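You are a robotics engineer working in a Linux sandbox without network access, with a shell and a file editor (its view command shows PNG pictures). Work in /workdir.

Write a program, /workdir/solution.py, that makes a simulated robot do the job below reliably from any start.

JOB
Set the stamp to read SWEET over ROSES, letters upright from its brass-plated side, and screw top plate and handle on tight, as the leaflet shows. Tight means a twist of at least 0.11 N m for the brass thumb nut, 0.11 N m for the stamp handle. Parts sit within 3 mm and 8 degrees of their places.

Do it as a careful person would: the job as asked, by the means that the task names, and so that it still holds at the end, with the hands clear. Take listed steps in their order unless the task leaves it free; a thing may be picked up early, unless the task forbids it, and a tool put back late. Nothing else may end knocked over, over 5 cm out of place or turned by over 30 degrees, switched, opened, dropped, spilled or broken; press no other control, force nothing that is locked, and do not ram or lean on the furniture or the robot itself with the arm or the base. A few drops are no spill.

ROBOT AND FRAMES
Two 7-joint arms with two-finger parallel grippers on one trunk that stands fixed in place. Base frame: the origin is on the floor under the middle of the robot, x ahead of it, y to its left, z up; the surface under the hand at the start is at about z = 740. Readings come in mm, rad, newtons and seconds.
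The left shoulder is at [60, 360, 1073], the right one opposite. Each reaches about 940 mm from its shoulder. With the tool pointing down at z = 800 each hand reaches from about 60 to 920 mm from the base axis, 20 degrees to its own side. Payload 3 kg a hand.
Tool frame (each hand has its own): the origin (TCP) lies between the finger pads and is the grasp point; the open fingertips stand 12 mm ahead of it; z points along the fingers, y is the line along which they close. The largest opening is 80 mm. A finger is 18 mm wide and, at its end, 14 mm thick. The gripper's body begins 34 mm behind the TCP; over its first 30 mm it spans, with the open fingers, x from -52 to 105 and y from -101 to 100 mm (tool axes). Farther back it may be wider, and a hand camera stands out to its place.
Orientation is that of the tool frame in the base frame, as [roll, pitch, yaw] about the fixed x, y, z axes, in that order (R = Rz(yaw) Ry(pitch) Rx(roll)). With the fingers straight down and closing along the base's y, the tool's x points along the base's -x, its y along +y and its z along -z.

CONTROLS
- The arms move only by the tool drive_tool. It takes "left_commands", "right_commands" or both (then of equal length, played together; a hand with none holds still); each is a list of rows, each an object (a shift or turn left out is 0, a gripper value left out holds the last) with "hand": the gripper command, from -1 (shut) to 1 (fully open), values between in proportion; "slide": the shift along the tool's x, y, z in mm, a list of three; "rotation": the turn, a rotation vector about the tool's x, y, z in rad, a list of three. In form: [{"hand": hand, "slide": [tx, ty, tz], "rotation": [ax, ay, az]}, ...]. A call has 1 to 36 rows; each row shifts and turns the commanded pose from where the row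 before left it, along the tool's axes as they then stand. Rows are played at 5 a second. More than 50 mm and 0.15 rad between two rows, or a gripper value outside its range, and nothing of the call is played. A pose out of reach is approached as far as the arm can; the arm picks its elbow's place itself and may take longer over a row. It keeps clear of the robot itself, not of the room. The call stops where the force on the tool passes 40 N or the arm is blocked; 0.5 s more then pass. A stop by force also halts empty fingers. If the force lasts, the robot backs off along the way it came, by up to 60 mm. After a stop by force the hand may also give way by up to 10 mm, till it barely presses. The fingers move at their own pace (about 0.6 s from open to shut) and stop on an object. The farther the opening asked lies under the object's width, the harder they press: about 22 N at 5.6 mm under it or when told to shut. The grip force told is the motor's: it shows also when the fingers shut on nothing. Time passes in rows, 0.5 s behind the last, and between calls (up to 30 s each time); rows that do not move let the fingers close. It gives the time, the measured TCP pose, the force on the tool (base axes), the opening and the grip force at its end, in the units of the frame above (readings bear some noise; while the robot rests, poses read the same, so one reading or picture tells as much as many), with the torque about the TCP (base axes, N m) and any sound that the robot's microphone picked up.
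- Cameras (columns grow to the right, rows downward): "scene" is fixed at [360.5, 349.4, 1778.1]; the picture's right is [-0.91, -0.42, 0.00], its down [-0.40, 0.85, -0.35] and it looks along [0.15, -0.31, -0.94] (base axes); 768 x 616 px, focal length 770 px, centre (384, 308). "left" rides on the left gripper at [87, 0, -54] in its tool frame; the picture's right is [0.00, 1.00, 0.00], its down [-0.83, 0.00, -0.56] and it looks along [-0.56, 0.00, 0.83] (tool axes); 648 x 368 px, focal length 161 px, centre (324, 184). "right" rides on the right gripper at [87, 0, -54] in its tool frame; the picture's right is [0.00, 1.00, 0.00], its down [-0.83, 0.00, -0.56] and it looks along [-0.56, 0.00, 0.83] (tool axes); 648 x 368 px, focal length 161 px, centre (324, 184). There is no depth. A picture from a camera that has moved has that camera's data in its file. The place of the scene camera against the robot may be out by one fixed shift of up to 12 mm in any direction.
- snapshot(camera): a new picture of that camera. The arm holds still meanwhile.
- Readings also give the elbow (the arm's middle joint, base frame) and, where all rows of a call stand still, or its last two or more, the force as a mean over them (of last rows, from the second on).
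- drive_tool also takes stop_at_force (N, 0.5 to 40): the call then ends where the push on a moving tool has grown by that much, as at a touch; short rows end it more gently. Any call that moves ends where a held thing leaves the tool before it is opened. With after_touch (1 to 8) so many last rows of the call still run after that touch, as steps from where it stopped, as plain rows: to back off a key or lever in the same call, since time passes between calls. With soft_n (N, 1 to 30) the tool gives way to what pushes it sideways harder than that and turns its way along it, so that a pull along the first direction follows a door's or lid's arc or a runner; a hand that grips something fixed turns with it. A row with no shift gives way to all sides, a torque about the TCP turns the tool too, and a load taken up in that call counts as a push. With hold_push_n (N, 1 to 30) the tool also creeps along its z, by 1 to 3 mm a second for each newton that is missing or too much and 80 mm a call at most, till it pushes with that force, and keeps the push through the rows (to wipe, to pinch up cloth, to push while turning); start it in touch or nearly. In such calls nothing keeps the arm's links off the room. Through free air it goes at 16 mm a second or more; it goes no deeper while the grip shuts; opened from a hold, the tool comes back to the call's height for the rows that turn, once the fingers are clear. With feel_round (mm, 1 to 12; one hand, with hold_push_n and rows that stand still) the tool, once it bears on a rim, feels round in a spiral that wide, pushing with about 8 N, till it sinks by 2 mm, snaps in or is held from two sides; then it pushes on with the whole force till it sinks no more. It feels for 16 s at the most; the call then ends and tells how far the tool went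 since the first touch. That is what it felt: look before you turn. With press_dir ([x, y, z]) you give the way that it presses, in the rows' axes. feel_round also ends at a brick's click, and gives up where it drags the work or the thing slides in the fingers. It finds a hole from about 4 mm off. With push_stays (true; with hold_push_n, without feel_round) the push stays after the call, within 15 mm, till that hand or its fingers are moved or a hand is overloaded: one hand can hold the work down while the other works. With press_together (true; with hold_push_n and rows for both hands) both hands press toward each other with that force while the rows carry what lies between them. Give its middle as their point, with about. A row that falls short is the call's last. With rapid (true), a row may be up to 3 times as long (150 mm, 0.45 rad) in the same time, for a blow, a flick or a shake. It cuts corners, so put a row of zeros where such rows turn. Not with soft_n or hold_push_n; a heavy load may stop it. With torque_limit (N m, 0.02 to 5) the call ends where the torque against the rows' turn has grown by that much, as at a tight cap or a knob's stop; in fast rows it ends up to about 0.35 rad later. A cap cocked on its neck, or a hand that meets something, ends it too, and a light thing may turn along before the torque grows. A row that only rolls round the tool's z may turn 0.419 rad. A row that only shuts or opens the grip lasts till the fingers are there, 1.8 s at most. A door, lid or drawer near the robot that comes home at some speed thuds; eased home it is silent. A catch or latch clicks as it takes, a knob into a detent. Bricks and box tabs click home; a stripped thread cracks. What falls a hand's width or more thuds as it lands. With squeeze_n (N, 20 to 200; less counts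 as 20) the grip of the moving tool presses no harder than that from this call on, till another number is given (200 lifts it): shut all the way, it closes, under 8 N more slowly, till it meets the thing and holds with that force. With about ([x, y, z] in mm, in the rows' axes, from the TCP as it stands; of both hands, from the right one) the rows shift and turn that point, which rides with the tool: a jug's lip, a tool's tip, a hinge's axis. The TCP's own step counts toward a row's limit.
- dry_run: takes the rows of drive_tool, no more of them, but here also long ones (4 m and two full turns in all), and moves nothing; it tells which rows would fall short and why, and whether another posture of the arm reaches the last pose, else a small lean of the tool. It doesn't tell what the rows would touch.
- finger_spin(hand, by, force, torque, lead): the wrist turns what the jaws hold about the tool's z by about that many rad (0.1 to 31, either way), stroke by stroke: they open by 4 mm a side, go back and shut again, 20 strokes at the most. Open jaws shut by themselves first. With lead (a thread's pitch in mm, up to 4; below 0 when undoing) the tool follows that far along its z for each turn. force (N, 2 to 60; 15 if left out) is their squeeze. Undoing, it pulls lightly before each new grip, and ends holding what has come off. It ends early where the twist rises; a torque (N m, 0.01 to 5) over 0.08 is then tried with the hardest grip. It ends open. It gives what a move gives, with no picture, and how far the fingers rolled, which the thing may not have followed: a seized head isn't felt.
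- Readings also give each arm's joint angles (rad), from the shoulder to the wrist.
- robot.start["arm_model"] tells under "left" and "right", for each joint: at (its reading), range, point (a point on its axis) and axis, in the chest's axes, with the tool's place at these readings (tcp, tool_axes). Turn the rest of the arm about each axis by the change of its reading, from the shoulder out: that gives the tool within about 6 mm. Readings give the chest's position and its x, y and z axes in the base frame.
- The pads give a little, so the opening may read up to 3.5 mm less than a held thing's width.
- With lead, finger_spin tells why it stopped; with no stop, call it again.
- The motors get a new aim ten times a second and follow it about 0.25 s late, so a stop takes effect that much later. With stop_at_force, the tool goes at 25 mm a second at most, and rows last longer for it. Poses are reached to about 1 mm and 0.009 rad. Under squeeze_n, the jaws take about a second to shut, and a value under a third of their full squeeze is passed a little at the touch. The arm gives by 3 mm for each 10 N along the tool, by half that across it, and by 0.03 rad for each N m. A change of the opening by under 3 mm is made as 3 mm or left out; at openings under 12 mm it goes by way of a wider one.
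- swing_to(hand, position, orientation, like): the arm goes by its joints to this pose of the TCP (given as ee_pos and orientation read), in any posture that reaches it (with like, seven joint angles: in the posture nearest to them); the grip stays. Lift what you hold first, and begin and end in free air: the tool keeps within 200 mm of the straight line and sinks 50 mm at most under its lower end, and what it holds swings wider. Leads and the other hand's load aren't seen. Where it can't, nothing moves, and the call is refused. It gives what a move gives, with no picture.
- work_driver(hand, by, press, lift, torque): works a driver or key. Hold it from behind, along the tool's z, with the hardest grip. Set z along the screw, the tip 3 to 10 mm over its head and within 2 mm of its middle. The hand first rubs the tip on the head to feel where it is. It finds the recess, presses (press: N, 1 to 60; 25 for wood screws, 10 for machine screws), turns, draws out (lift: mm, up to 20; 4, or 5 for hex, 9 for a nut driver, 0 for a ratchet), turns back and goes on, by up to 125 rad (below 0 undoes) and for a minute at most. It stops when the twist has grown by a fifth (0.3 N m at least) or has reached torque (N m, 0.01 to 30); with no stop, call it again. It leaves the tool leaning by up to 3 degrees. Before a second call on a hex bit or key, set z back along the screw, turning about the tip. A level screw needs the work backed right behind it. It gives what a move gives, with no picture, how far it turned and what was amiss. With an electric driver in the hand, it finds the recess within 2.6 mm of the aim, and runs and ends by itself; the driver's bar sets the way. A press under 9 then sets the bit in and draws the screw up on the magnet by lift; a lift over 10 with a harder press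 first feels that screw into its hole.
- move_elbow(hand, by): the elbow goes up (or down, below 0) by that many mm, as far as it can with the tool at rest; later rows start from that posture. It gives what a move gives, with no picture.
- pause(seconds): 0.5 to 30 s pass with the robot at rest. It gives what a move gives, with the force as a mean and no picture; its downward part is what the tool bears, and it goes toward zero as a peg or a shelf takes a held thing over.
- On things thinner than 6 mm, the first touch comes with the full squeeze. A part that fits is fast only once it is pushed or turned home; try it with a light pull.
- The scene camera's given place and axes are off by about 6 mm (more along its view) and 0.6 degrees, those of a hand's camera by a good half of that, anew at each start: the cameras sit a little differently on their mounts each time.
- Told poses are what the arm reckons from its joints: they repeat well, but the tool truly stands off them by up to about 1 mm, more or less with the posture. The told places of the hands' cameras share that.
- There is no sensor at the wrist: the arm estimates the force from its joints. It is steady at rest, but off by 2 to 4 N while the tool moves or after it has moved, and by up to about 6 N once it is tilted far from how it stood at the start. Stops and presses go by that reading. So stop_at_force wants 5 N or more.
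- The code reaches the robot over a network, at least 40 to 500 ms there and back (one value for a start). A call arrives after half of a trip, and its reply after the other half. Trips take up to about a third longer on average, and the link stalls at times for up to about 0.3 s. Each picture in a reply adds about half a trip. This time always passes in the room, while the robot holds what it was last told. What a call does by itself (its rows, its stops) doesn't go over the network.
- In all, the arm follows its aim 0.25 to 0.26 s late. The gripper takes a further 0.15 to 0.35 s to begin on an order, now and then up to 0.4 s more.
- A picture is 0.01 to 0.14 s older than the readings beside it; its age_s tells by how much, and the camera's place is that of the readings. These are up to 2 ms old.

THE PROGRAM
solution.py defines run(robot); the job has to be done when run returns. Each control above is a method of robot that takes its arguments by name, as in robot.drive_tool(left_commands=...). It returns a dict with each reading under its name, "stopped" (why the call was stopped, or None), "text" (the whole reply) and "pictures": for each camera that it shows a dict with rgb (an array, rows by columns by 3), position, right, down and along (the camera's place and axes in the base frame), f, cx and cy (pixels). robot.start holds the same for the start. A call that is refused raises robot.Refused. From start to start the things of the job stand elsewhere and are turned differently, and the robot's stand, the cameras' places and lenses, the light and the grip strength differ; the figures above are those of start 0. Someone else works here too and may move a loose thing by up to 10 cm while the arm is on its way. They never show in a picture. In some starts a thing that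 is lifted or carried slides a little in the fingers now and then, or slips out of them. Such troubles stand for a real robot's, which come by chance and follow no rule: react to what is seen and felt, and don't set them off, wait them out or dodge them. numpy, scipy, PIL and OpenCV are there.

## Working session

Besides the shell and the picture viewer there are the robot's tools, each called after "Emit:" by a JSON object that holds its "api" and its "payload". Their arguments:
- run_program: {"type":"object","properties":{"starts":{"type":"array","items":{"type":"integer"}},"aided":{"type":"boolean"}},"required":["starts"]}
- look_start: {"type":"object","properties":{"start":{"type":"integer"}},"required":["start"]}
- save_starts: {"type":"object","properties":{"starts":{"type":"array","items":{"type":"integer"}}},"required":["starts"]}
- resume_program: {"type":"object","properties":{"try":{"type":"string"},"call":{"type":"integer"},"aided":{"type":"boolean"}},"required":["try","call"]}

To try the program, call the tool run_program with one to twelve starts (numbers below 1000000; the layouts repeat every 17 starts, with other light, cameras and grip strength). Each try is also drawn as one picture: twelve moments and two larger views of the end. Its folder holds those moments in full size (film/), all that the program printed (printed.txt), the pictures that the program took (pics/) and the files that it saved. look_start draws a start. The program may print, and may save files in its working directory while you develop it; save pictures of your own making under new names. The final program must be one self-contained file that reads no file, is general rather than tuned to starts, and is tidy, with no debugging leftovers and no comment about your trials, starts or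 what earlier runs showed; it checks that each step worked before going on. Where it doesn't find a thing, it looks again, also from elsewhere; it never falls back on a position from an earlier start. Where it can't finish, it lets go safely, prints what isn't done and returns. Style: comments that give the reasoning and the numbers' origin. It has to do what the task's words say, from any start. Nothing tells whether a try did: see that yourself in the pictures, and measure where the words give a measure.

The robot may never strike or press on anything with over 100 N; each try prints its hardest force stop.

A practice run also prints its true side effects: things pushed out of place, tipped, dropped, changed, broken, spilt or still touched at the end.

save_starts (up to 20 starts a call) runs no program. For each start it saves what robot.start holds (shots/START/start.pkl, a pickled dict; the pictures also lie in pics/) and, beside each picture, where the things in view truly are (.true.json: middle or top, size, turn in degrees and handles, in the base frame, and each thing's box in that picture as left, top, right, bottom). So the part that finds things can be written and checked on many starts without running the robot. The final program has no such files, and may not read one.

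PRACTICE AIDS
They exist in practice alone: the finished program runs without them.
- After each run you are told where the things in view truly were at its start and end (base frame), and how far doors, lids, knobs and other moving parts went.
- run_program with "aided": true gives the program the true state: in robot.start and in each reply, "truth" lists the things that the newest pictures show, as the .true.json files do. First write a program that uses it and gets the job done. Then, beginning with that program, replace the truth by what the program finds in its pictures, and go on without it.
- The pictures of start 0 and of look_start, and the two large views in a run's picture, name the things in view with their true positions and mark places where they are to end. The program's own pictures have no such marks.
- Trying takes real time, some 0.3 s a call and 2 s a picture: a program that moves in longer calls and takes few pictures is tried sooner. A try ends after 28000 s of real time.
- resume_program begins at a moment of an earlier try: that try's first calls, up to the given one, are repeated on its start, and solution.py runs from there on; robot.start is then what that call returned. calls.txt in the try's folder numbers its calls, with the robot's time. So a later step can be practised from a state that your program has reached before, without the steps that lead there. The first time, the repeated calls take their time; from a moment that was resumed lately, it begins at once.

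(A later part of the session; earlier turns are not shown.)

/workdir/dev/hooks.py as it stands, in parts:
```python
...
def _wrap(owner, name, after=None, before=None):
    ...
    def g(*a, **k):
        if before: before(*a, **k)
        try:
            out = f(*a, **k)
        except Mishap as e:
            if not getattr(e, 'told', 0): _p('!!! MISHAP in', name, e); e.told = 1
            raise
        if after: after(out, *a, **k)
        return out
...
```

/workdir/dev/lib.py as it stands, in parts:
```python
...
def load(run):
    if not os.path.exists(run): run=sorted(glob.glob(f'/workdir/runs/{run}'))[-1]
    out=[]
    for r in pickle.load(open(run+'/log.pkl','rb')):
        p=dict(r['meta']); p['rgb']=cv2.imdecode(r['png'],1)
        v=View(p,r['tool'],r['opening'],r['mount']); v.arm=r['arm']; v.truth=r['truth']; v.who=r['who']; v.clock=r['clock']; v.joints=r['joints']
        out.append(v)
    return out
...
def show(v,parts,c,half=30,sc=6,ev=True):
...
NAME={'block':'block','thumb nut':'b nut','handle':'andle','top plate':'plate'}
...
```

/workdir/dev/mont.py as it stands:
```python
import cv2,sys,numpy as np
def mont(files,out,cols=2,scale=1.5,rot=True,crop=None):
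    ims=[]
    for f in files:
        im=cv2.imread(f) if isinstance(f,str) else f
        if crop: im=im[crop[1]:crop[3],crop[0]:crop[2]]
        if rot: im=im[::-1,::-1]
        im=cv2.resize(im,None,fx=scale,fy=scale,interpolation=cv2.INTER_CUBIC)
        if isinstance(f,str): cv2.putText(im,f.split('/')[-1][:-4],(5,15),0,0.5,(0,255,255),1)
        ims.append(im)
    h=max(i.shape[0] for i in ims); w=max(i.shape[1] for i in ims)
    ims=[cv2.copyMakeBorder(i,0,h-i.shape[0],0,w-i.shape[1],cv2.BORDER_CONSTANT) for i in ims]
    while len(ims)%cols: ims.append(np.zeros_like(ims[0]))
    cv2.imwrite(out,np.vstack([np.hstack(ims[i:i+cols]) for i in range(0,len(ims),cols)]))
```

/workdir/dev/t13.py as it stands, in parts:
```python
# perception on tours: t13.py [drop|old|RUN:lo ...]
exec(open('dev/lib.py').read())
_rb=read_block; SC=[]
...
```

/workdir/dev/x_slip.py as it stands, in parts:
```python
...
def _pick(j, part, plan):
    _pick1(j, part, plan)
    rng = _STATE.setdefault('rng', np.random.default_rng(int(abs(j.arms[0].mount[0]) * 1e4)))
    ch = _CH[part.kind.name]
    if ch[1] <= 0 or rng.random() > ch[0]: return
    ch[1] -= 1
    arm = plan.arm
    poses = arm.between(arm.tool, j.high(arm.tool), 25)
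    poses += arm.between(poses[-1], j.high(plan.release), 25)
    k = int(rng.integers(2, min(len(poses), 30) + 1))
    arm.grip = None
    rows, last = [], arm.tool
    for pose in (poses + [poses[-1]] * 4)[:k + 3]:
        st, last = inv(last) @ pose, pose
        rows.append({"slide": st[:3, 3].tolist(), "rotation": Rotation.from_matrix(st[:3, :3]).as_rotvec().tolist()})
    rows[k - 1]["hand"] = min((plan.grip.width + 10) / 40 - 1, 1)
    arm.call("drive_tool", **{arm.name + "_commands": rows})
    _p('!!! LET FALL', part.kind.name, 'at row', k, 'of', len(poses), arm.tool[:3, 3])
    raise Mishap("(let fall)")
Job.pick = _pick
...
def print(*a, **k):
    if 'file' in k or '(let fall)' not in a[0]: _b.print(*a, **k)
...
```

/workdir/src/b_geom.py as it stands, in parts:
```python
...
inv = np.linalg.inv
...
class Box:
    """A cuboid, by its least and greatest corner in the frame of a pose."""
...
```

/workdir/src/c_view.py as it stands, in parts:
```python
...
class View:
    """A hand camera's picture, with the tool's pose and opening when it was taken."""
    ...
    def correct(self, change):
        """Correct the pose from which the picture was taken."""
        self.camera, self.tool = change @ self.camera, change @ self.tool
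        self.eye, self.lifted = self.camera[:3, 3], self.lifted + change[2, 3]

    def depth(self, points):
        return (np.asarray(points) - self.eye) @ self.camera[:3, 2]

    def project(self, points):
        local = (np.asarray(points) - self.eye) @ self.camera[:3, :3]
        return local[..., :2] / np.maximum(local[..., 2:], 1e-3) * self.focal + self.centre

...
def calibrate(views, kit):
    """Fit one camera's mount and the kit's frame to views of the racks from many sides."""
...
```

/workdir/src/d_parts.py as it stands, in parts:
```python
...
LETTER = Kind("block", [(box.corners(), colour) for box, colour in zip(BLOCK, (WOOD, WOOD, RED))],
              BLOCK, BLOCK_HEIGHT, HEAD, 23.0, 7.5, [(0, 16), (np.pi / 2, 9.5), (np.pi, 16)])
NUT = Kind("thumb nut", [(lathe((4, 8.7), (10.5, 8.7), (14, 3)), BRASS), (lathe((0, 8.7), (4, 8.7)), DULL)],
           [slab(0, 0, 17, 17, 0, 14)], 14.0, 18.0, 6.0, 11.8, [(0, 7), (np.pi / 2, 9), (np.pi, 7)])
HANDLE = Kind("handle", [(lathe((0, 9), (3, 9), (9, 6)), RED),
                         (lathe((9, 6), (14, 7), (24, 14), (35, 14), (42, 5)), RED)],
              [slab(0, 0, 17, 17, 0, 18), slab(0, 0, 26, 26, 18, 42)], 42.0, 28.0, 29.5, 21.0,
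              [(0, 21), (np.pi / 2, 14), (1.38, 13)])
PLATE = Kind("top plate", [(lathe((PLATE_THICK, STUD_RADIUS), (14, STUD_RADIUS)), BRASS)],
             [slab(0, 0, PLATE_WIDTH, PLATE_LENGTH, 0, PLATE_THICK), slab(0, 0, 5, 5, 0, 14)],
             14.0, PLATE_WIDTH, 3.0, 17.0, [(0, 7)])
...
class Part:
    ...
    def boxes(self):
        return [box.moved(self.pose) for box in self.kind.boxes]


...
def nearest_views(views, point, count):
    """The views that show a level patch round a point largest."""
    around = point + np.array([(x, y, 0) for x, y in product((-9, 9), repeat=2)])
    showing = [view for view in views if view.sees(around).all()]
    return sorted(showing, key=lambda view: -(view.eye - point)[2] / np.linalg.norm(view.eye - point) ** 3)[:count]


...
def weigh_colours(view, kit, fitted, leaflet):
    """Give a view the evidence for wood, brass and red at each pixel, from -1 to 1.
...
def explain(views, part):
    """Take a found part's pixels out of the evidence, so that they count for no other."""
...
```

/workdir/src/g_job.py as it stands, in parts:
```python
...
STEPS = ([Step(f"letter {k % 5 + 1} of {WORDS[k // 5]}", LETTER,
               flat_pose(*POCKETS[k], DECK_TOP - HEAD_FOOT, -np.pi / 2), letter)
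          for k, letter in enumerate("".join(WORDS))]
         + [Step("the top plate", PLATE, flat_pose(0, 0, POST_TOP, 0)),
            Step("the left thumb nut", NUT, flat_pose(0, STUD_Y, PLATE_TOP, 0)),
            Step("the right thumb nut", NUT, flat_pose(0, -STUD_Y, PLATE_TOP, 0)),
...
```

Emit:
{"api": "run_program", "payload": {"starts": [68,70,72,74,76,78,81,83], "aided": true}}

```text
start 68: the program ran to its end; ended at 3877 s after 2191 calls; force stops 0; side effects: none; picture: runs/023_start68/film.png
truly, at the start (base frame, mm): letter block middle [553.0, -195.0, 765.0], turned 14.0 degrees; letter block middle [730.0, 209.0, 765.0], turned 90.0 degrees; letter block middle [787.0, -242.0, 749.0], turned 18.0 degrees; letter block middle [664.0, 391.0, 756.0], turned -176.0 degrees; letter block middle [538.0, 191.0, 765.0], turned 25.0 degrees; letter block middle [412.0, -111.0, 756.0], turned -4.0 degrees; letter block middle [453.0, -154.0, 756.0], turned 135.0 degrees; letter block middle [576.0, 165.0, 765.0], turned 82.0 degrees; letter block middle [427.0, -227.0, 756.0], turned 120.0 degrees; letter block middle [543.0, 246.0, 765.0], turned -95.0 degrees; clear top plate middle [547.0, 40.0, 764.0], turned -90.0 degrees; brass thumb nut middle [470.0, -58.0, 747.0], turned 144.0 degrees; brass thumb nut middle [597.0, 329.0, 756.0], turned -45.0 degrees; stamp handle middle [698.0, -237.0, 762.0], turned 159.0 degrees; stamp holder middle [672.0, 40.0, 773.0], turned -90.0 degrees; stamp project board middle [617.0, 40.0, 748.0], turned -90.0 degrees
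truly, at the end (base frame, mm): letter block middle [656.0, 41.0, 767.0], turned -90.0 degrees; letter block middle [689.0, 63.0, 767.0], turned -90.0 degrees; letter block middle [656.0, 19.0, 767.0], turned -90.0 degrees; letter block middle [690.0, 41.0, 767.0], turned -90.0 degrees; letter block middle [689.0, -3.0, 767.0], turned -90.0 degrees; letter block middle [656.0, 85.0, 767.0], turned -90.0 degrees; letter block middle [656.0, 63.0, 767.0], turned -90.0 degrees; letter block middle [656.0, -3.0, 767.0], turned -90.0 degrees; letter block middle [689.0, 19.0, 767.0], turned -90.0 degrees; letter block middle [690.0, 85.0, 767.0], turned -90.0 degrees; clear top plate middle [627.0, 40.0, 774.0], turned -90.0 degrees; brass thumb nut middle [470.0, -58.0, 747.0], turned 144.0 degrees; brass thumb nut middle [597.0, 329.0, 756.0], turned -45.0 degrees; stamp handle middle [698.0, -237.0, 762.0], turned 159.0 degrees; floral cloth middle [744.0, -475.0, 766.0], its own corners [[788.0, -519.0, 740.0], [697.0, -613.0, 758.0], [612.0, -395.0, 740.0], [759.0, -293.0, 740.0]], 29% lying open; blue t-shirt middle [489.0, -919.0, 742.0], its own corners (two of the hem, then the upper outer ends) [[234.0, -791.0, 742.0], [286.0, -1120.0, 742.0], [641.0, -1150.0, 743.0], [562.0, -652.0, 743.0]], the middle of its top edge [689.0, -887.0, 742.0], 100% lying open
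At the top plate: its part was not found.
At the top plate: its part was not found.
At the top plate: its part was not found.
At the top plate: its part was not found.
At the top plate: its part was not found.
At the top plate: its part was not found.
At the top plate: its part was not found.
At the top plate: its part was not found.
At the top plate: its part was not found.
At the top plate: its part was not found.
At the top plate: its part was not found.
At the top plate: its part was not found.
At the top plate: its part was not found.
At the top plate: its part was not found.
At the top plate: its part was not found.
At the top plate: its part was not found.
At the top plate: its part was not found.
At the top plate: its part was not found.
At the top plate: its part was not found.
At the top plate: its part was not found.
Not done: the top plate, the left thumb nut, the right thumb nut, the handle.

start 70: the program ran to its end; ended at 2950 s after 1438 calls; force stops 0; side effects: none; picture: runs/023_start70/film.png
truly, at the start (base frame, mm): letter block middle [456.0, -238.0, 756.0], turned 96.0 degrees; letter block middle [561.0, 150.0, 765.0], turned 3.0 degrees; letter block middle [767.0, -380.0, 749.0], turned -36.0 degrees; letter block middle [613.0, 116.0, 765.0], turned -180.0 degrees; letter block middle [599.0, 75.0, 765.0], turned 92.0 degrees; letter block middle [595.0, -290.0, 765.0], turned 167.0 degrees; letter block middle [518.0, -210.0, 756.0], turned -21.0 degrees; letter block middle [790.0, 100.0, 765.0], turned -16.0 degrees; letter block middle [648.0, -268.0, 765.0], turned -178.0 degrees; letter block middle [778.0, -172.0, 765.0], turned 73.0 degrees; clear top plate middle [613.0, -116.0, 763.0], turned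 83.0 degrees; brass thumb nut middle [559.0, 230.0, 756.0], turned -21.0 degrees; brass thumb nut middle [746.0, 298.0, 747.0], turned 57.0 degrees; stamp handle middle [476.0, -134.0, 753.0], turned -9.0 degrees; stamp project board middle [667.0, -60.0, 748.0], turned -90.0 degrees; stamp holder middle [722.0, -60.0, 773.0], turned -90.0 degrees
truly, at the end (base frame, mm): letter block middle [705.0, -104.0, 767.0], turned -90.0 degrees; letter block middle [738.0, -38.0, 767.0], turned -90.0 degrees; letter block middle [705.0, -82.0, 767.0], turned -90.0 degrees; letter block middle [739.0, -81.0, 767.0], turned -89.0 degrees; letter block middle [739.0, -103.0, 767.0], turned -89.0 degrees; letter block middle [704.0, -16.0, 767.0], turned -89.0 degrees; letter block middle [705.0, -38.0, 767.0], turned -89.0 degrees; letter block middle [705.0, -60.0, 767.0], turned -90.0 degrees; letter block middle [738.0, -60.0, 767.0], turned -90.0 degrees; letter block middle [738.0, -16.0, 767.0], turned -90.0 degrees; clear top plate middle [722.0, -59.0, 790.0], turned 91.0 degrees; brass thumb nut middle [721.0, 7.0, 796.0], turned -31.0 degrees; brass thumb nut middle [722.0, -127.0, 796.0], turned -79.0 degrees; stamp handle middle [722.0, -59.0, 810.0], turned 46.0 degrees; floral cloth middle [795.0, -575.0, 766.0], its own corners [[838.0, -619.0, 740.0], [747.0, -714.0, 759.0], [663.0, -495.0, 740.0], [809.0, -394.0, 740.0]], 29% lying open
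At letter 3 of ROSES: the block is not where it was.
The stamp is set and screwed tight.

start 72: the program ran to its end; ended at 3423 s after 2128 calls; force stops 0; side effects: none; picture: runs/023_start72/film.png
truly, at the start (base frame, mm): letter block middle [516.0, -241.0, 765.0], turned 89.0 degrees; letter block middle [834.0, 208.0, 756.0], turned -112.0 degrees; letter block middle [684.0, -346.0, 765.0], turned 79.0 degrees; letter block middle [577.0, 149.0, 765.0], turned -42.0 degrees; letter block middle [538.0, 204.0, 765.0], turned 108.0 degrees; letter block middle [396.0, -240.0, 756.0], turned -62.0 degrees; letter block middle [720.0, -170.0, 765.0], turned -143.0 degrees; letter block middle [494.0, 120.0, 765.0], turned -96.0 degrees; letter block middle [499.0, -169.0, 765.0], turned -76.0 degrees; letter block middle [584.0, 50.0, 765.0], turned 0.0 degrees; clear top plate middle [547.0, -60.0, 764.0], turned -90.0 degrees; brass thumb nut middle [771.0, 295.0, 747.0], turned 13.0 degrees; brass thumb nut middle [734.0, 85.0, 756.0], turned 24.0 degrees; stamp handle middle [736.0, -338.0, 763.0], turned -78.0 degrees; stamp project board middle [617.0, -60.0, 748.0], turned -90.0 degrees; stamp holder middle [672.0, -60.0, 773.0], turned -90.0 degrees
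truly, at the end (base frame, mm): letter block middle [655.0, -105.0, 767.0], turned -90.0 degrees; letter block middle [689.0, -38.0, 767.0], turned -90.0 degrees; letter block middle [655.0, -82.0, 767.0], turned -90.0 degrees; letter block middle [689.0, -60.0, 767.0], turned -90.0 degrees; letter block middle [689.0, -104.0, 767.0], turned -90.0 degrees; letter block middle [655.0, -16.0, 767.0], turned -90.0 degrees; letter block middle [655.0, -38.0, 767.0], turned -90.0 degrees; letter block middle [689.0, -17.0, 767.0], turned -90.0 degrees; letter block middle [689.0, -82.0, 767.0], turned -90.0 degrees; letter block middle [655.0, -61.0, 767.0], turned -90.0 degrees; clear top plate middle [664.0, -60.0, 801.0], turned -90.0 degrees; brass thumb nut middle [771.0, 295.0, 747.0], turned 13.0 degrees; brass thumb nut middle [734.0, 85.0, 756.0], turned 24.0 degrees; stamp handle middle [736.0, -338.0, 763.0], turned -78.0 degrees; floral cloth middle [744.0, -575.0, 766.0], its own corners [[788.0, -619.0, 740.0], [697.0, -713.0, 758.0], [613.0, -495.0, 740.0], [759.0, -393.0, 740.0]], 29% lying open
At the top plate: its part was not found.
At the top plate: its part was not found.
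At the top plate: its part was not found.
At the top plate: its part was not found.
At the top plate: its part was not found.
At the top plate: its part was not found.
At the top plate: its part was not found.
At the top plate: its part was not found.
At the top plate: its part was not found.
At the top plate: its part was not found.
At the top plate: its part was not found.
At the top plate: its part was not found.
At the top plate: its part was not found.
At the top plate: its part was not found.
At the top plate: its part was not found.
At the top plate: its part was not found.
At the top plate: its part was not found.
At the top plate: its part was not found.
At the top plate: its part was not found.
At the top plate: its part was not found.
At the top plate: its part was not found.
At the top plate: its part was not found.
Not done: the top plate, the left thumb nut, the right thumb nut, the handle.

start 74: the program ran to its end; ended at 4268 s after 2164 calls; force stops 0; side effects: none; picture: runs/023_start74/film.png
truly, at the start (base frame, mm): letter block middle [591.0, -89.0, 765.0], turned 97.0 degrees; letter block middle [682.0, 375.0, 765.0], turned -45.0 degrees; letter block middle [839.0, 56.0, 765.0], turned 4.0 degrees; letter block middle [723.0, 411.0, 765.0], turned -119.0 degrees; letter block middle [730.0, 503.0, 756.0], turned -87.0 degrees; letter block middle [836.0, -11.0, 765.0], turned 4.0 degrees; letter block middle [544.0, 38.0, 756.0], turned -28.0 degrees; letter block middle [662.0, 243.0, 765.0], turned 63.0 degrees; letter block middle [840.0, -130.0, 765.0], turned -151.0 degrees; letter block middle [546.0, 301.0, 749.0], turned -170.0 degrees; clear top plate middle [647.0, 140.0, 764.0], turned -90.0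 degrees; brass thumb nut middle [621.0, 421.0, 756.0], turned 126.0 degrees; brass thumb nut middle [684.0, 316.0, 756.0], turned 149.0 degrees; stamp handle middle [665.0, 24.0, 763.0], turned 93.0 degrees; stamp project board middle [717.0, 140.0, 748.0], turned -90.0 degrees; stamp holder middle [772.0, 140.0, 773.0], turned -90.0 degrees
truly, at the end (base frame, mm): letter block middle [790.0, 184.0, 767.0], turned -90.0 degrees; letter block middle [790.0, 162.0, 767.0], turned -89.0 degrees; letter block middle [790.0, 118.0, 767.0], turned -90.0 degrees; letter block middle [790.0, 140.0, 767.0], turned -89.0 degrees; letter block middle [790.0, 96.0, 767.0], turned -90.0 degrees; letter block middle [756.0, 184.0, 767.0], turned -90.0 degrees; letter block middle [756.0, 163.0, 767.0], turned -90.0 degrees; letter block middle [756.0, 140.0, 767.0], turned -90.0 degrees; letter block middle [818.0, -100.0, 762.0], turned -102.0 degrees; letter block middle [400.0, -200.0, 756.0], turned 29.0 degrees; clear top plate middle [647.0, 140.0, 764.0], turned -90.0 degrees; brass thumb nut middle [621.0, 421.0, 756.0], turned 126.0 degrees; brass thumb nut middle [684.0, 316.0, 756.0], turned 149.0 degrees; stamp handle middle [665.0, 24.0, 763.0], turned 93.0 degrees; blue t-shirt middle [588.0, -819.0, 742.0], its own corners (two of the hem, then the upper outer ends) [[333.0, -691.0, 742.0], [385.0, -1020.0, 742.0], [741.0, -1050.0, 743.0], [662.0, -552.0, 743.0]], the middle of its top edge [788.0, -787.0, 742.0], 100% lying open; floral cloth middle [844.0, -375.0, 766.0], its own corners [[887.0, -420.0, 740.0], [797.0, -514.0, 758.0], [712.0, -295.0, 740.0], [859.0, -193.0, 740.0]], 29% lying open
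At letter 2 of SWEET: the block slipped out of the fingers.
At letter 4 of ROSES: the block is not where it was.
At letter 4 of ROSES: the block is not where it was.
At letter 4 of ROSES: the block is not where it was.
At letter 4 of ROSES: the block is not where it was.
At letter 4 of ROSES: the block is not where it was.
At letter 4 of ROSES: the block is not where it was.
At letter 4 of ROSES: the block is not where it was.
At letter 4 of ROSES: the block is not where it was.
At letter 4 of ROSES: the block is not where it was.
At letter 4 of ROSES: the block is not where it was.
At letter 4 of ROSES: the block is not where it was.
At letter 4 of ROSES: the block is not where it was.
At letter 4 of ROSES: the block is not where it was.
At letter 4 of ROSES: the block is not where it was.
At letter 4 of ROSES: the block is not where it was.
At letter 4 of ROSES: the block is not where it was.
At letter 4 of ROSES: the block is not where it was.
At letter 4 of ROSES: the block is not where it was.
At letter 4 of ROSES: the block is not where it was.
At letter 4 of ROSES: the block is not where it was.
At letter 4 of ROSES: the block is not where it was.
Not done: letter 4 of ROSES, letter 5 of ROSES, the top plate, the left thumb nut, the right thumb nut, the handle.

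start 76: the program ran to its end; ended at 2574 s after 1144 calls; force stops 0; side effects: none; picture: runs/023_start76/film.png
truly, at the start (base frame, mm): letter block middle [548.0, -262.0, 765.0], turned -39.0 degrees; letter block middle [585.0, 107.0, 765.0], turned 149.0 degrees; letter block middle [783.0, -300.0, 765.0], turned 150.0 degrees; letter block middle [647.0, 354.0, 756.0], turned -162.0 degrees; letter block middle [556.0, 258.0, 765.0], turned -168.0 degrees; letter block middle [817.0, -197.0, 756.0], turned 28.0 degrees; letter block middle [779.0, -125.0, 765.0], turned -108.0 degrees; letter block middle [602.0, 204.0, 765.0], turned 171.0 degrees; letter block middle [698.0, -296.0, 765.0], turned 107.0 degrees; letter block middle [593.0, 241.0, 765.0], turned 124.0 degrees; clear top plate middle [597.0, -10.0, 764.0], turned -90.0 degrees; brass thumb nut middle [787.0, 165.0, 756.0], turned 114.0 degrees; brass thumb nut middle [539.0, -128.0, 756.0], turned 57.0 degrees; stamp handle middle [496.0, 117.0, 753.0], turned -171.0 degrees; stamp project board middle [667.0, -10.0, 748.0], turned -90.0 degrees; stamp holder middle [722.0, -10.0, 773.0], turned -90.0 degrees
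truly, at the end (base frame, mm): letter block middle [707.0, -11.0, 767.0], turned -90.0 degrees; letter block middle [741.0, 11.0, 767.0], turned -90.0 degrees; letter block middle [741.0, -10.0, 767.0], turned -90.0 degrees; letter block middle [707.0, -33.0, 767.0], turned -90.0 degrees; letter block middle [741.0, -55.0, 767.0], turned -90.0 degrees; letter block middle [706.0, 33.0, 767.0], turned -90.0 degrees; letter block middle [706.0, 11.0, 767.0], turned -89.0 degrees; letter block middle [740.0, 34.0, 767.0], turned -90.0 degrees; letter block middle [741.0, -33.0, 767.0], turned -90.0 degrees; letter block middle [707.0, -55.0, 767.0], turned -90.0 degrees; clear top plate middle [723.0, -10.0, 790.0], turned -89.0 degrees; brass thumb nut middle [723.0, 57.0, 796.0], turned 43.0 degrees; brass thumb nut middle [723.0, -77.0, 796.0], turned 96.0 degrees; stamp handle middle [723.0, -10.0, 810.0], turned 25.0 degrees; floral cloth middle [794.0, -525.0, 766.0], its own corners [[838.0, -569.0, 740.0], [747.0, -663.0, 758.0], [662.0, -445.0, 740.0], [809.0, -343.0, 740.0]], 29% lying open
The stamp is set and screwed tight.

start 78: the program ran to its end; ended at 3621 s after 2012 calls; force stops 0; side effects: none; picture: runs/023_start78/film.png
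truly, at the start (base frame, mm): letter block middle [741.0, -239.0, 765.0], turned 40.0 degrees; letter block middle [653.0, 209.0, 765.0], turned -13.0 degrees; letter block middle [467.0, -203.0, 749.0], turned 34.0 degrees; letter block middle [555.0, 202.0, 765.0], turned -68.0 degrees; letter block middle [709.0, 302.0, 756.0], turned 174.0 degrees; letter block middle [459.0, -296.0, 749.0], turned 157.0 degrees; letter block middle [599.0, -151.0, 765.0], turned -1.0 degrees; letter block middle [506.0, 109.0, 765.0], turned 166.0 degrees; letter block middle [597.0, -196.0, 765.0], turned 54.0 degrees; letter block middle [619.0, 44.0, 765.0], turned -107.0 degrees; clear top plate middle [547.0, -60.0, 764.0], turned -90.0 degrees; brass thumb nut middle [609.0, 225.0, 756.0], turned -107.0 degrees; brass thumb nut middle [450.0, -135.0, 747.0], turned 99.0 degrees; stamp handle middle [408.0, 71.0, 753.0], turned -7.0 degrees; stamp holder middle [672.0, -60.0, 773.0], turned -90.0 degrees; stamp project board middle [617.0, -60.0, 748.0], turned -90.0 degrees
truly, at the end (base frame, mm): letter block middle [741.0, -239.0, 765.0], turned 40.0 degrees; letter block middle [689.0, -39.0, 767.0], turned -90.0 degrees; letter block middle [422.0, 262.0, 756.0], turned 30.0 degrees; letter block middle [689.0, -60.0, 767.0], turned -90.0 degrees; letter block middle [760.0, -73.0, 749.0], turned -173.0 degrees; letter block middle [382.0, -280.0, 756.0], turned 0.0 degrees; letter block middle [599.0, -151.0, 765.0], turned -1.0 degrees; letter block middle [689.0, -17.0, 767.0], turned -90.0 degrees; letter block middle [688.0, -82.0, 767.0], turned -90.0 degrees; letter block middle [619.0, 44.0, 765.0], turned -107.0 degrees; clear top plate middle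 [547.0, -60.0, 764.0], turned -90.0 degrees; brass thumb nut middle [609.0, 225.0, 756.0], turned -107.0 degrees; brass thumb nut middle [450.0, -135.0, 747.0], turned 99.0 degrees; stamp handle middle [408.0, 71.0, 753.0], turned -7.0 degrees; floral cloth middle [744.0, -575.0, 766.0], its own corners [[788.0, -619.0, 740.0], [697.0, -713.0, 758.0], [613.0, -495.0, 740.0], [759.0, -393.0, 740.0]], 29% lying open
At letter 5 of SWEET: its part is out of reach.
At letter 5 of SWEET: its part was not found.
At letter 5 of SWEET: its part was not found.
At letter 5 of SWEET: its part was not found.
At letter 5 of SWEET: its part was not found.
At letter 5 of SWEET: its part was not found.
At letter 5 of SWEET: its part was not found.
At letter 5 of SWEET: its part was not found.
At letter 5 of SWEET: its part was not found.
At letter 5 of SWEET: its part was not found.
At letter 5 of SWEET: its part was not found.
At letter 5 of SWEET: its part was not found.
At letter 5 of SWEET: its part was not found.
At letter 5 of SWEET: its part was not found.
At letter 5 of SWEET: its part was not found.
At letter 5 of SWEET: its part was not found.
At letter 5 of SWEET: its part was not found.
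At letter 5 of SWEET: its part was not found.
At letter 5 of SWEET: its part was not found.
At letter 5 of SWEET: its part was not found.
At letter 5 of SWEET: its part was not found.
Not done: letter 5 of SWEET, letter 1 of ROSES, letter 2 of ROSES, letter 3 of ROSES, letter 4 of ROSES, letter 5 of ROSES, the top plate, the left thumb nut, the right thumb nut, the handle.

start 81: the program ran to its end; ended at 3996 s after 2161 calls; force stops 0; side effects: none; picture: runs/023_start81/film.png
truly, at the start (base frame, mm): letter block middle [736.0, -122.0, 765.0], turned -70.0 degrees; letter block middle [587.0, 331.0, 765.0], turned 142.0 degrees; letter block middle [549.0, -64.0, 765.0], turned -89.0 degrees; letter block middle [598.0, -44.0, 765.0], turned -163.0 degrees; letter block middle [475.0, 212.0, 756.0], turned -55.0 degrees; letter block middle [514.0, -91.0, 765.0], turned -11.0 degrees; letter block middle [811.0, -158.0, 756.0], turned 33.0 degrees; letter block middle [564.0, 383.0, 765.0], turned 162.0 degrees; letter block middle [493.0, -129.0, 765.0], turned 130.0 degrees; letter block middle [687.0, 460.0, 756.0], turned -136.0 degrees; clear top plate middle [547.0, 90.0, 764.0], turned -90.0 degrees; brass thumb nut middle [516.0, 201.0, 756.0], turned 170.0 degrees; brass thumb nut middle [558.0, -30.0, 756.0], turned 165.0 degrees; stamp handle middle [619.0, -195.0, 763.0], turned 15.0 degrees; stamp project board middle [617.0, 90.0, 748.0], turned -90.0 degrees; stamp holder middle [672.0, 90.0, 773.0], turned -90.0 degrees
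truly, at the end (base frame, mm): letter block middle [656.0, 46.0, 767.0], turned -90.0 degrees; letter block middle [689.0, 112.0, 767.0], turned -90.0 degrees; letter block middle [656.0, 68.0, 767.0], turned -90.0 degrees; letter block middle [689.0, 90.0, 767.0], turned -90.0 degrees; letter block middle [689.0, 46.0, 767.0], turned -91.0 degrees; letter block middle [656.0, 134.0, 767.0], turned -90.0 degrees; letter block middle [656.0, 111.0, 767.0], turned -90.0 degrees; letter block middle [656.0, 90.0, 767.0], turned -90.0 degrees; letter block middle [689.0, 68.0, 767.0], turned -89.0 degrees; clear top plate middle [622.0, 89.0, 773.0], turned -90.0 degrees; brass thumb nut middle [516.0, 201.0, 756.0], turned 170.0 degrees; brass thumb nut middle [558.0, -30.0, 756.0], turned 165.0 degrees; stamp handle middle [619.0, -195.0, 763.0], turned 15.0 degrees; floral cloth middle [744.0, -425.0, 766.0], its own corners [[788.0, -469.0, 740.0], [697.0, -563.0, 758.0], [612.0, -345.0, 740.0], [759.0, -243.0, 740.0]], 29% lying open; blue t-shirt middle [489.0, -869.0, 742.0], its own corners (two of the hem, then the upper outer ends) [[234.0, -741.0, 742.0], [286.0, -1070.0, 742.0], [641.0, -1100.0, 743.0], [562.0, -602.0, 743.0]], the middle of its top edge [689.0, -837.0, 742.0], 100% lying open
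At letter 1 of ROSES: the block slipped out of the fingers.
At the top plate: its part was not found.
At the top plate: its part was not found.
At the top plate: its part was not found.
At the top plate: its part was not found.
At the top plate: its part was not found.
At the top plate: its part was not found.
At the top plate: its part was not found.
At the top plate: its part was not found.
At the top plate: its part was not found.
At the top plate: its part was not found.
At the top plate: its part was not found.
At the top plate: its part was not found.
At the top plate: its part was not found.
At the top plate: its part was not found.
At the top plate: its part was not found.
At the top plate: its part was not found.
At the top plate: its part was not found.
At the top plate: its part was not found.
At the top plate: its part was not found.
At the top plate: its part was not found.
Not done: the top plate, the left thumb nut, the right thumb nut, the handle.

start 83: the program ran to its end; ended at 2081 s after 905 calls; force stops 0; side effects: none; picture: runs/023_start83/film.png
truly, at the start (base frame, mm): letter block middle [686.0, -69.0, 765.0], turned -120.0 degrees; letter block middle [826.0, 274.0, 765.0], turned -90.0 degrees; letter block middle [519.0, -54.0, 756.0], turned 116.0 degrees; letter block middle [569.0, 142.0, 756.0], turned 105.0 degrees; letter block middle [777.0, 317.0, 765.0], turned -35.0 degrees; letter block middle [629.0, -214.0, 765.0], turned -76.0 degrees; letter block middle [696.0, -149.0, 765.0], turned 165.0 degrees; letter block middle [612.0, 293.0, 765.0], turned 101.0 degrees; letter block middle [686.0, -218.0, 765.0], turned 15.0 degrees; letter block middle [649.0, 226.0, 765.0], turned 35.0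 degrees; clear top plate middle [647.0, 40.0, 764.0], turned -90.0 degrees; brass thumb nut middle [525.0, -105.0, 747.0], turned -8.0 degrees; brass thumb nut middle [707.0, 372.0, 747.0], turned 15.0 degrees; stamp handle middle [604.0, -143.0, 763.0], turned 135.0 degrees; stamp project board middle [717.0, 40.0, 748.0], turned -90.0 degrees; stamp holder middle [772.0, 40.0, 773.0], turned -90.0 degrees
truly, at the end (base frame, mm): letter block middle [755.0, 39.0, 767.0], turned -91.0 degrees; letter block middle [789.0, 61.0, 767.0], turned -91.0 degrees; letter block middle [789.0, 39.0, 767.0], turned -90.0 degrees; letter block middle [789.0, 17.0, 767.0], turned -90.0 degrees; letter block middle [789.0, -5.0, 767.0], turned -90.0 degrees; letter block middle [755.0, 83.0, 767.0], turned -91.0 degrees; letter block middle [755.0, 61.0, 767.0], turned -90.0 degrees; letter block middle [755.0, -5.0, 767.0], turned -90.0 degrees; letter block middle [755.0, 17.0, 767.0], turned -90.0 degrees; letter block middle [789.0, 83.0, 767.0], turned -90.0 degrees; clear top plate middle [773.0, 39.0, 790.0], turned -90.0 degrees; brass thumb nut middle [773.0, 106.0, 796.0], turned 11.0 degrees; brass thumb nut middle [771.0, -28.0, 796.0], turned -1.0 degrees; stamp handle middle [773.0, 39.0, 810.0], turned -76.0 degrees; floral cloth middle [844.0, -475.0, 766.0], its own corners [[887.0, -520.0, 740.0], [797.0, -614.0, 758.0], [712.0, -395.0, 740.0], [859.0, -293.0, 740.0]], 29% lying open; blue t-shirt middle [588.0, -919.0, 742.0], its own corners (two of the hem, then the upper outer ends) [[333.0, -791.0, 742.0], [385.0, -1120.0, 742.0], [741.0, -1150.0, 743.0], [662.0, -652.0, 743.0]], the middle of its top edge [788.0, -887.0, 742.0], 100% lying open
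The stamp is set and screwed tight.
```

```bash
cd /workdir; cat > dev/falls.sh <<'EOF'
#!/bin/bash
# falls.sh RUNGLOB : compact story of every fall
for d in /workdir/runs/$1; do echo "## $(basename $d)"; grep "LET FALL\|MISHAP\|ODD\|plan \|survey" $d/trace.txt | python3 -c "
import sys,re
out=[];on=0;n=0
for l in sys.stdin:
    c=l[1:].split()[0]
    if 'LET FALL' in l: out.append('\n'+c+' FALL '+l.split('FALL ')[1].split(' at')[0]+':'); on=1; n=0
    elif 'MISHAP' in l and 'let fall' not in l:
        m=l.split('MISHAP in ')[1].strip()
        if 'slipped' in m: out.append('\n'+c+' SLIP '+m.split()[2]+':'); on=1; n=0
        elif n<${2:-6}: out.append('!'+c+' '+m.split(' ',1)[1][:34]+'!'); on=1; n+=1
    elif n>=${2:-6}: pass
    elif 'ODD' in l and on: out.append('ODD'+l.split('ODD')[1].strip().replace('\'','').replace('  ',' ')); n+=1
    elif 'plan' in l and on:
        m=re.search(r'plan (\w+) (\w+) .*?tilt (\S+) (\w+) cost (\S+)',l); s=f'{m[1]}~{m[3]}({m[5]})'
        if not out or out[-1]!=s: out.append(s)
        if m[1]=='seat': on=0
print(' '.join(out).strip())
"; done
EOF
chmod +x dev/falls.sh; dev/falls.sh '023_*' 4
```

```text
## 023_start68
142 FALL block: SHIFT~1.6(2.3) SHIFT~0.0(0.7) seat~0.0(1.1) 
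390 FALL block: SHIFT~3.1(1.1) SHIFT~1.6(1.5) SHIFT~0.0(0.7) seat~0.0(1.0) 
530 FALL block: seat~0.0(1.0) 
638 FALL top plate: ODD[plate~43[-45 -1 34] e30] !714 its part was not found! ODD[plate~43[-45 -1 34] e30] !791 its part was not found!
## 023_start70
212 FALL block: SHIFT~1.6(2.2) SHIFT~0.0(0.7) seat~0.0(1.2) !331 the block is not where it was! seat~0.0(1.6) 
515 FALL top plate: SHIFT~0.2(4.6) 
597 FALL top plate: seat~0.0(1.1) 
716 FALL thumb nut: seat~0.0(1.1) 
806 FALL thumb nut: seat~0.0(1.1) 
904 FALL thumb nut: seat~0.0(1.2) 
997 FALL thumb nut: seat~0.0(1.2) 
1229 FALL handle: SHIFT~1.4(0.9) 
1311 FALL handle: SHIFT~1.4(1.0) seat~0.0(1.6)
## 023_start72
310 FALL block: seat~0.0(1.2) 
414 FALL top plate: ODD[plate~28[-8 0 61] e35] !494 its part was not found! ODD[plate~28[-8 0 61] e35] !574 its part was not found!
## 023_start74
93 SLIP block: seat~0.0(1.2) 
362 FALL block: ODD[block~103[ 45 -240  22] e4] SHIFT~1.6(1.5) 
442 FALL block: ODD[block~103[ 45 -240  22] e4] SHIFT~1.6(0.9) SHIFT~0.0(0.7) SHIFT~1.6(7.1) !537 the block is not where it was! ODD[block~103[ 45 -240  22] e4] SHIFT~0.0(0.7) SHIFT~1.6(7.1) !621 the block is not where it was!
## 023_start76
117 FALL block: seat~0.0(1.4) 
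197 FALL block: seat~0.0(1.4) 
410 FALL block: seat~0.0(1.2) 
599 FALL thumb nut: seat~0.0(1.0) 
694 FALL thumb nut: seat~0.0(1.4) 
931 FALL handle: SHIFT~1.4(1.1) 
1012 FALL handle: SHIFT~1.6(1.1) seat~0.0(1.2)
## 023_start78
169 FALL block: SHIFT~1.6(1.4) 
250 FALL block: SHIFT~1.6(1.6) SHIFT~0.0(0.7) SHIFT~1.6(4.0) SHIFT~0.0(0.7) !367 its part is out of reach! SHIFT~1.6(12.2) 
452 FALL block: ODD[block~90[ 88 -13  9] e75] !532 its part was not found! ODD[block~90[ 88 -13  9] e75] !609 its part was not found!
## 023_start81
92 FALL block: SHIFT~3.1(0.8) SHIFT~1.6(1.8) SHIFT~0.0(0.7) seat~0.0(1.1) 
304 SLIP block: seat~0.0(0.9) 
459 FALL block: seat~0.0(0.9) 
591 FALL top plate: ODD[plate~39[-50 -2 33] e34] !667 its part was not found! ODD[plate~39[-50 -2 33] e34] !745 its part was not found!
## 023_start83
92 FALL block: SHIFT~1.6(6.4) SHIFT~0.0(0.7) seat~0.0(2.0) 
388 FALL block: seat~0.0(1.7) 
698 FALL handle: SHIFT~1.6(1.2) 
778 FALL handle: SHIFT~1.4(0.8) seat~0.0(2.5)
```

```bash
cd /workdir; export OMP_NUM_THREADS=1 OPENBLAS_NUM_THREADS=1; ls -la runs/023_start68/log.pkl; cat > dev/cutlog.py <<'EOF'
# cutlog.py RUN CALL NAME : stores the tour that ends at CALL (or the last one before it) with job state and truth
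exec(open('dev/lib.py').read())
def store(run,call,name=None):
    d=glob.glob(f'/workdir/runs/{run}')[0]; L=pickle.load(open(d+'/log.pkl','rb')); J=pickle.load(open(d+'/jobs.pkl','rb'))
    hi=max(i for i,r in enumerate(L) if r['call']<=call and 'tour' in r['who'])+1; lo=hi-1
    while 'tour' in L[lo-1]['who'] and not(L[lo]['arm']=='left' and L[lo-1]['arm']=='right'): lo-=1
    j=J[min(k for k in J if k>=L[hi-1]['call'])]; ex=[]
    for r in L[hi:]:
        if 'tour' in r['who']: break
        ex.append(r)
    os.makedirs('dev/cases',exist_ok=True); pickle.dump((L[lo:hi],ex[:12],j),open(f'dev/cases/{name or run+"_"+str(call)}.pkl','wb')); print(run,call,lo,hi,len(ex))
if __name__=='__main__':
    for a in sys.argv[1:]: store(a.split(':')[0],int(a.split(':')[1]))
EOF
cat >> dev/lib.py <<'EOF'
KINDS={k.name:k for k in (LETTER,NUT,HANDLE,PLATE)}
def mkview(r,mount):
    p=dict(r['meta']); p['rgb']=cv2.imdecode(r['png'],1)
    v=View(p,r['tool'],r['opening'],mount); v.arm=r['arm']; v.truth=r['truth']; v.who=r['who']; v.call=r['call']; return v
def case(name):
    """tour views (prepared), later close views, kit, fitted parts, leaflet, truth, job"""
    L,ex,j=pickle.load(open(f'/workdir/dev/cases/{name}.pkl','rb')); kit=j['kit']; lf=[Box(*b) for b in j['leaflet']]
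    VV,X=([mkview(r,j['mounts'][r['arm']=='right']) for r in l] for l in (L,ex))
    for a in('left','right'):
        W=[v for v in VV if v.arm==a]; m,k,sh=calibrate(W,kit)
        for v in W: v.correct(kit@inv(k))
    fitted=[Part(s.kind,kit@j['holder']@s.seat) for s in STEPS[:j['done']]]; T=[]
    for v in VV+X: weigh_colours(v,kit,[b for p in fitted for b in p.boxes()],lf)
    for p in fitted: explain(VV,p)
    for v in VV:
        for t in v.truth or []:
            if 'tilt' in t and t['name'][-5:] in NAME.values() and not any(t['name']==o['name'] and np.linalg.norm(np.subtract(t['centre'],o['centre']))<4 for o in T): T.append(t)
    return VV,X,kit,fitted,lf,T,j
def patch(v,c,mm=90,size=340,ev=False,parts=()):
    p=v.project(c); half=int(np.clip(mm*v.focal/v.depth(c),20,170)); im=show(v,parts,c,half,size/2/half,ev); return cv2.resize(im,(size,size*(2 if ev else 1)))
def sheet(ims,cols,f='viz/a.png'):
    ims=list(ims); ims+=[ims[0]*0]*(-len(ims)%cols); cv2.imwrite(f,np.vstack([np.hstack(ims[i:i+cols]) for i in range(0,len(ims),cols)]))
EOF
python3 dev/cutlog.py 023_start68:714 023_start72:494 023_start81:667 023_start74:530 023_start78:532 023_start78:445 023_start70:590 023_start68:791 023_start72:574 023_start81:745
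cat > /tmp/a.py <<'EOF'
exec(open('dev/lib.py').read())
ims=[]
for n in ('023_start68_714','023_start72_494','023_start81_667'):
    VV,X,kit,fitted,lf,T,j=case(n); t=[t for t in T if 'plate' in t['name']][0]; c=np.array(t['centre']); print(t)
    for v in nearest_views(VV,c,4): ims.append(patch(v,c,80))
sheet(ims,4)
EOF
python3 /tmp/a.py
```

```text
-rw-r--r-- 1 agent agent 261835104 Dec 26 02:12 runs/023_start68/log.pkl
023_start68 714 166 200 0
023_start72 494 90 124 0
023_start81 667 163 197 0
023_start74 530 120 154 3
023_start78 532 145 179 0
023_start78 445 110 144 1
023_start70 590 131 165 1
023_start68 791 200 234 0
023_start72 574 124 158 0
023_start81 745 197 231 0
{'name': 'clear top plate', 'centre': [627.0, 40.0, 774.0], 'size': [152.0, 58.0, 14.0], 'yaw': -90.0, 'tilt': 43, 'foot_top_z': [749.0, 799.0]}
{'name': 'clear top plate', 'centre': [664.0, -60.0, 801.0], 'size': [152.0, 58.0, 14.0], 'yaw': -90.0, 'tilt': 28, 'foot_top_z': [781.0, 821.0]}
{'name': 'clear top plate', 'centre': [622.0, 89.0, 773.0], 'size': [152.0, 58.0, 14.0], 'yaw': -90.0, 'tilt': 39, 'foot_top_z': [749.0, 796.0]}
```

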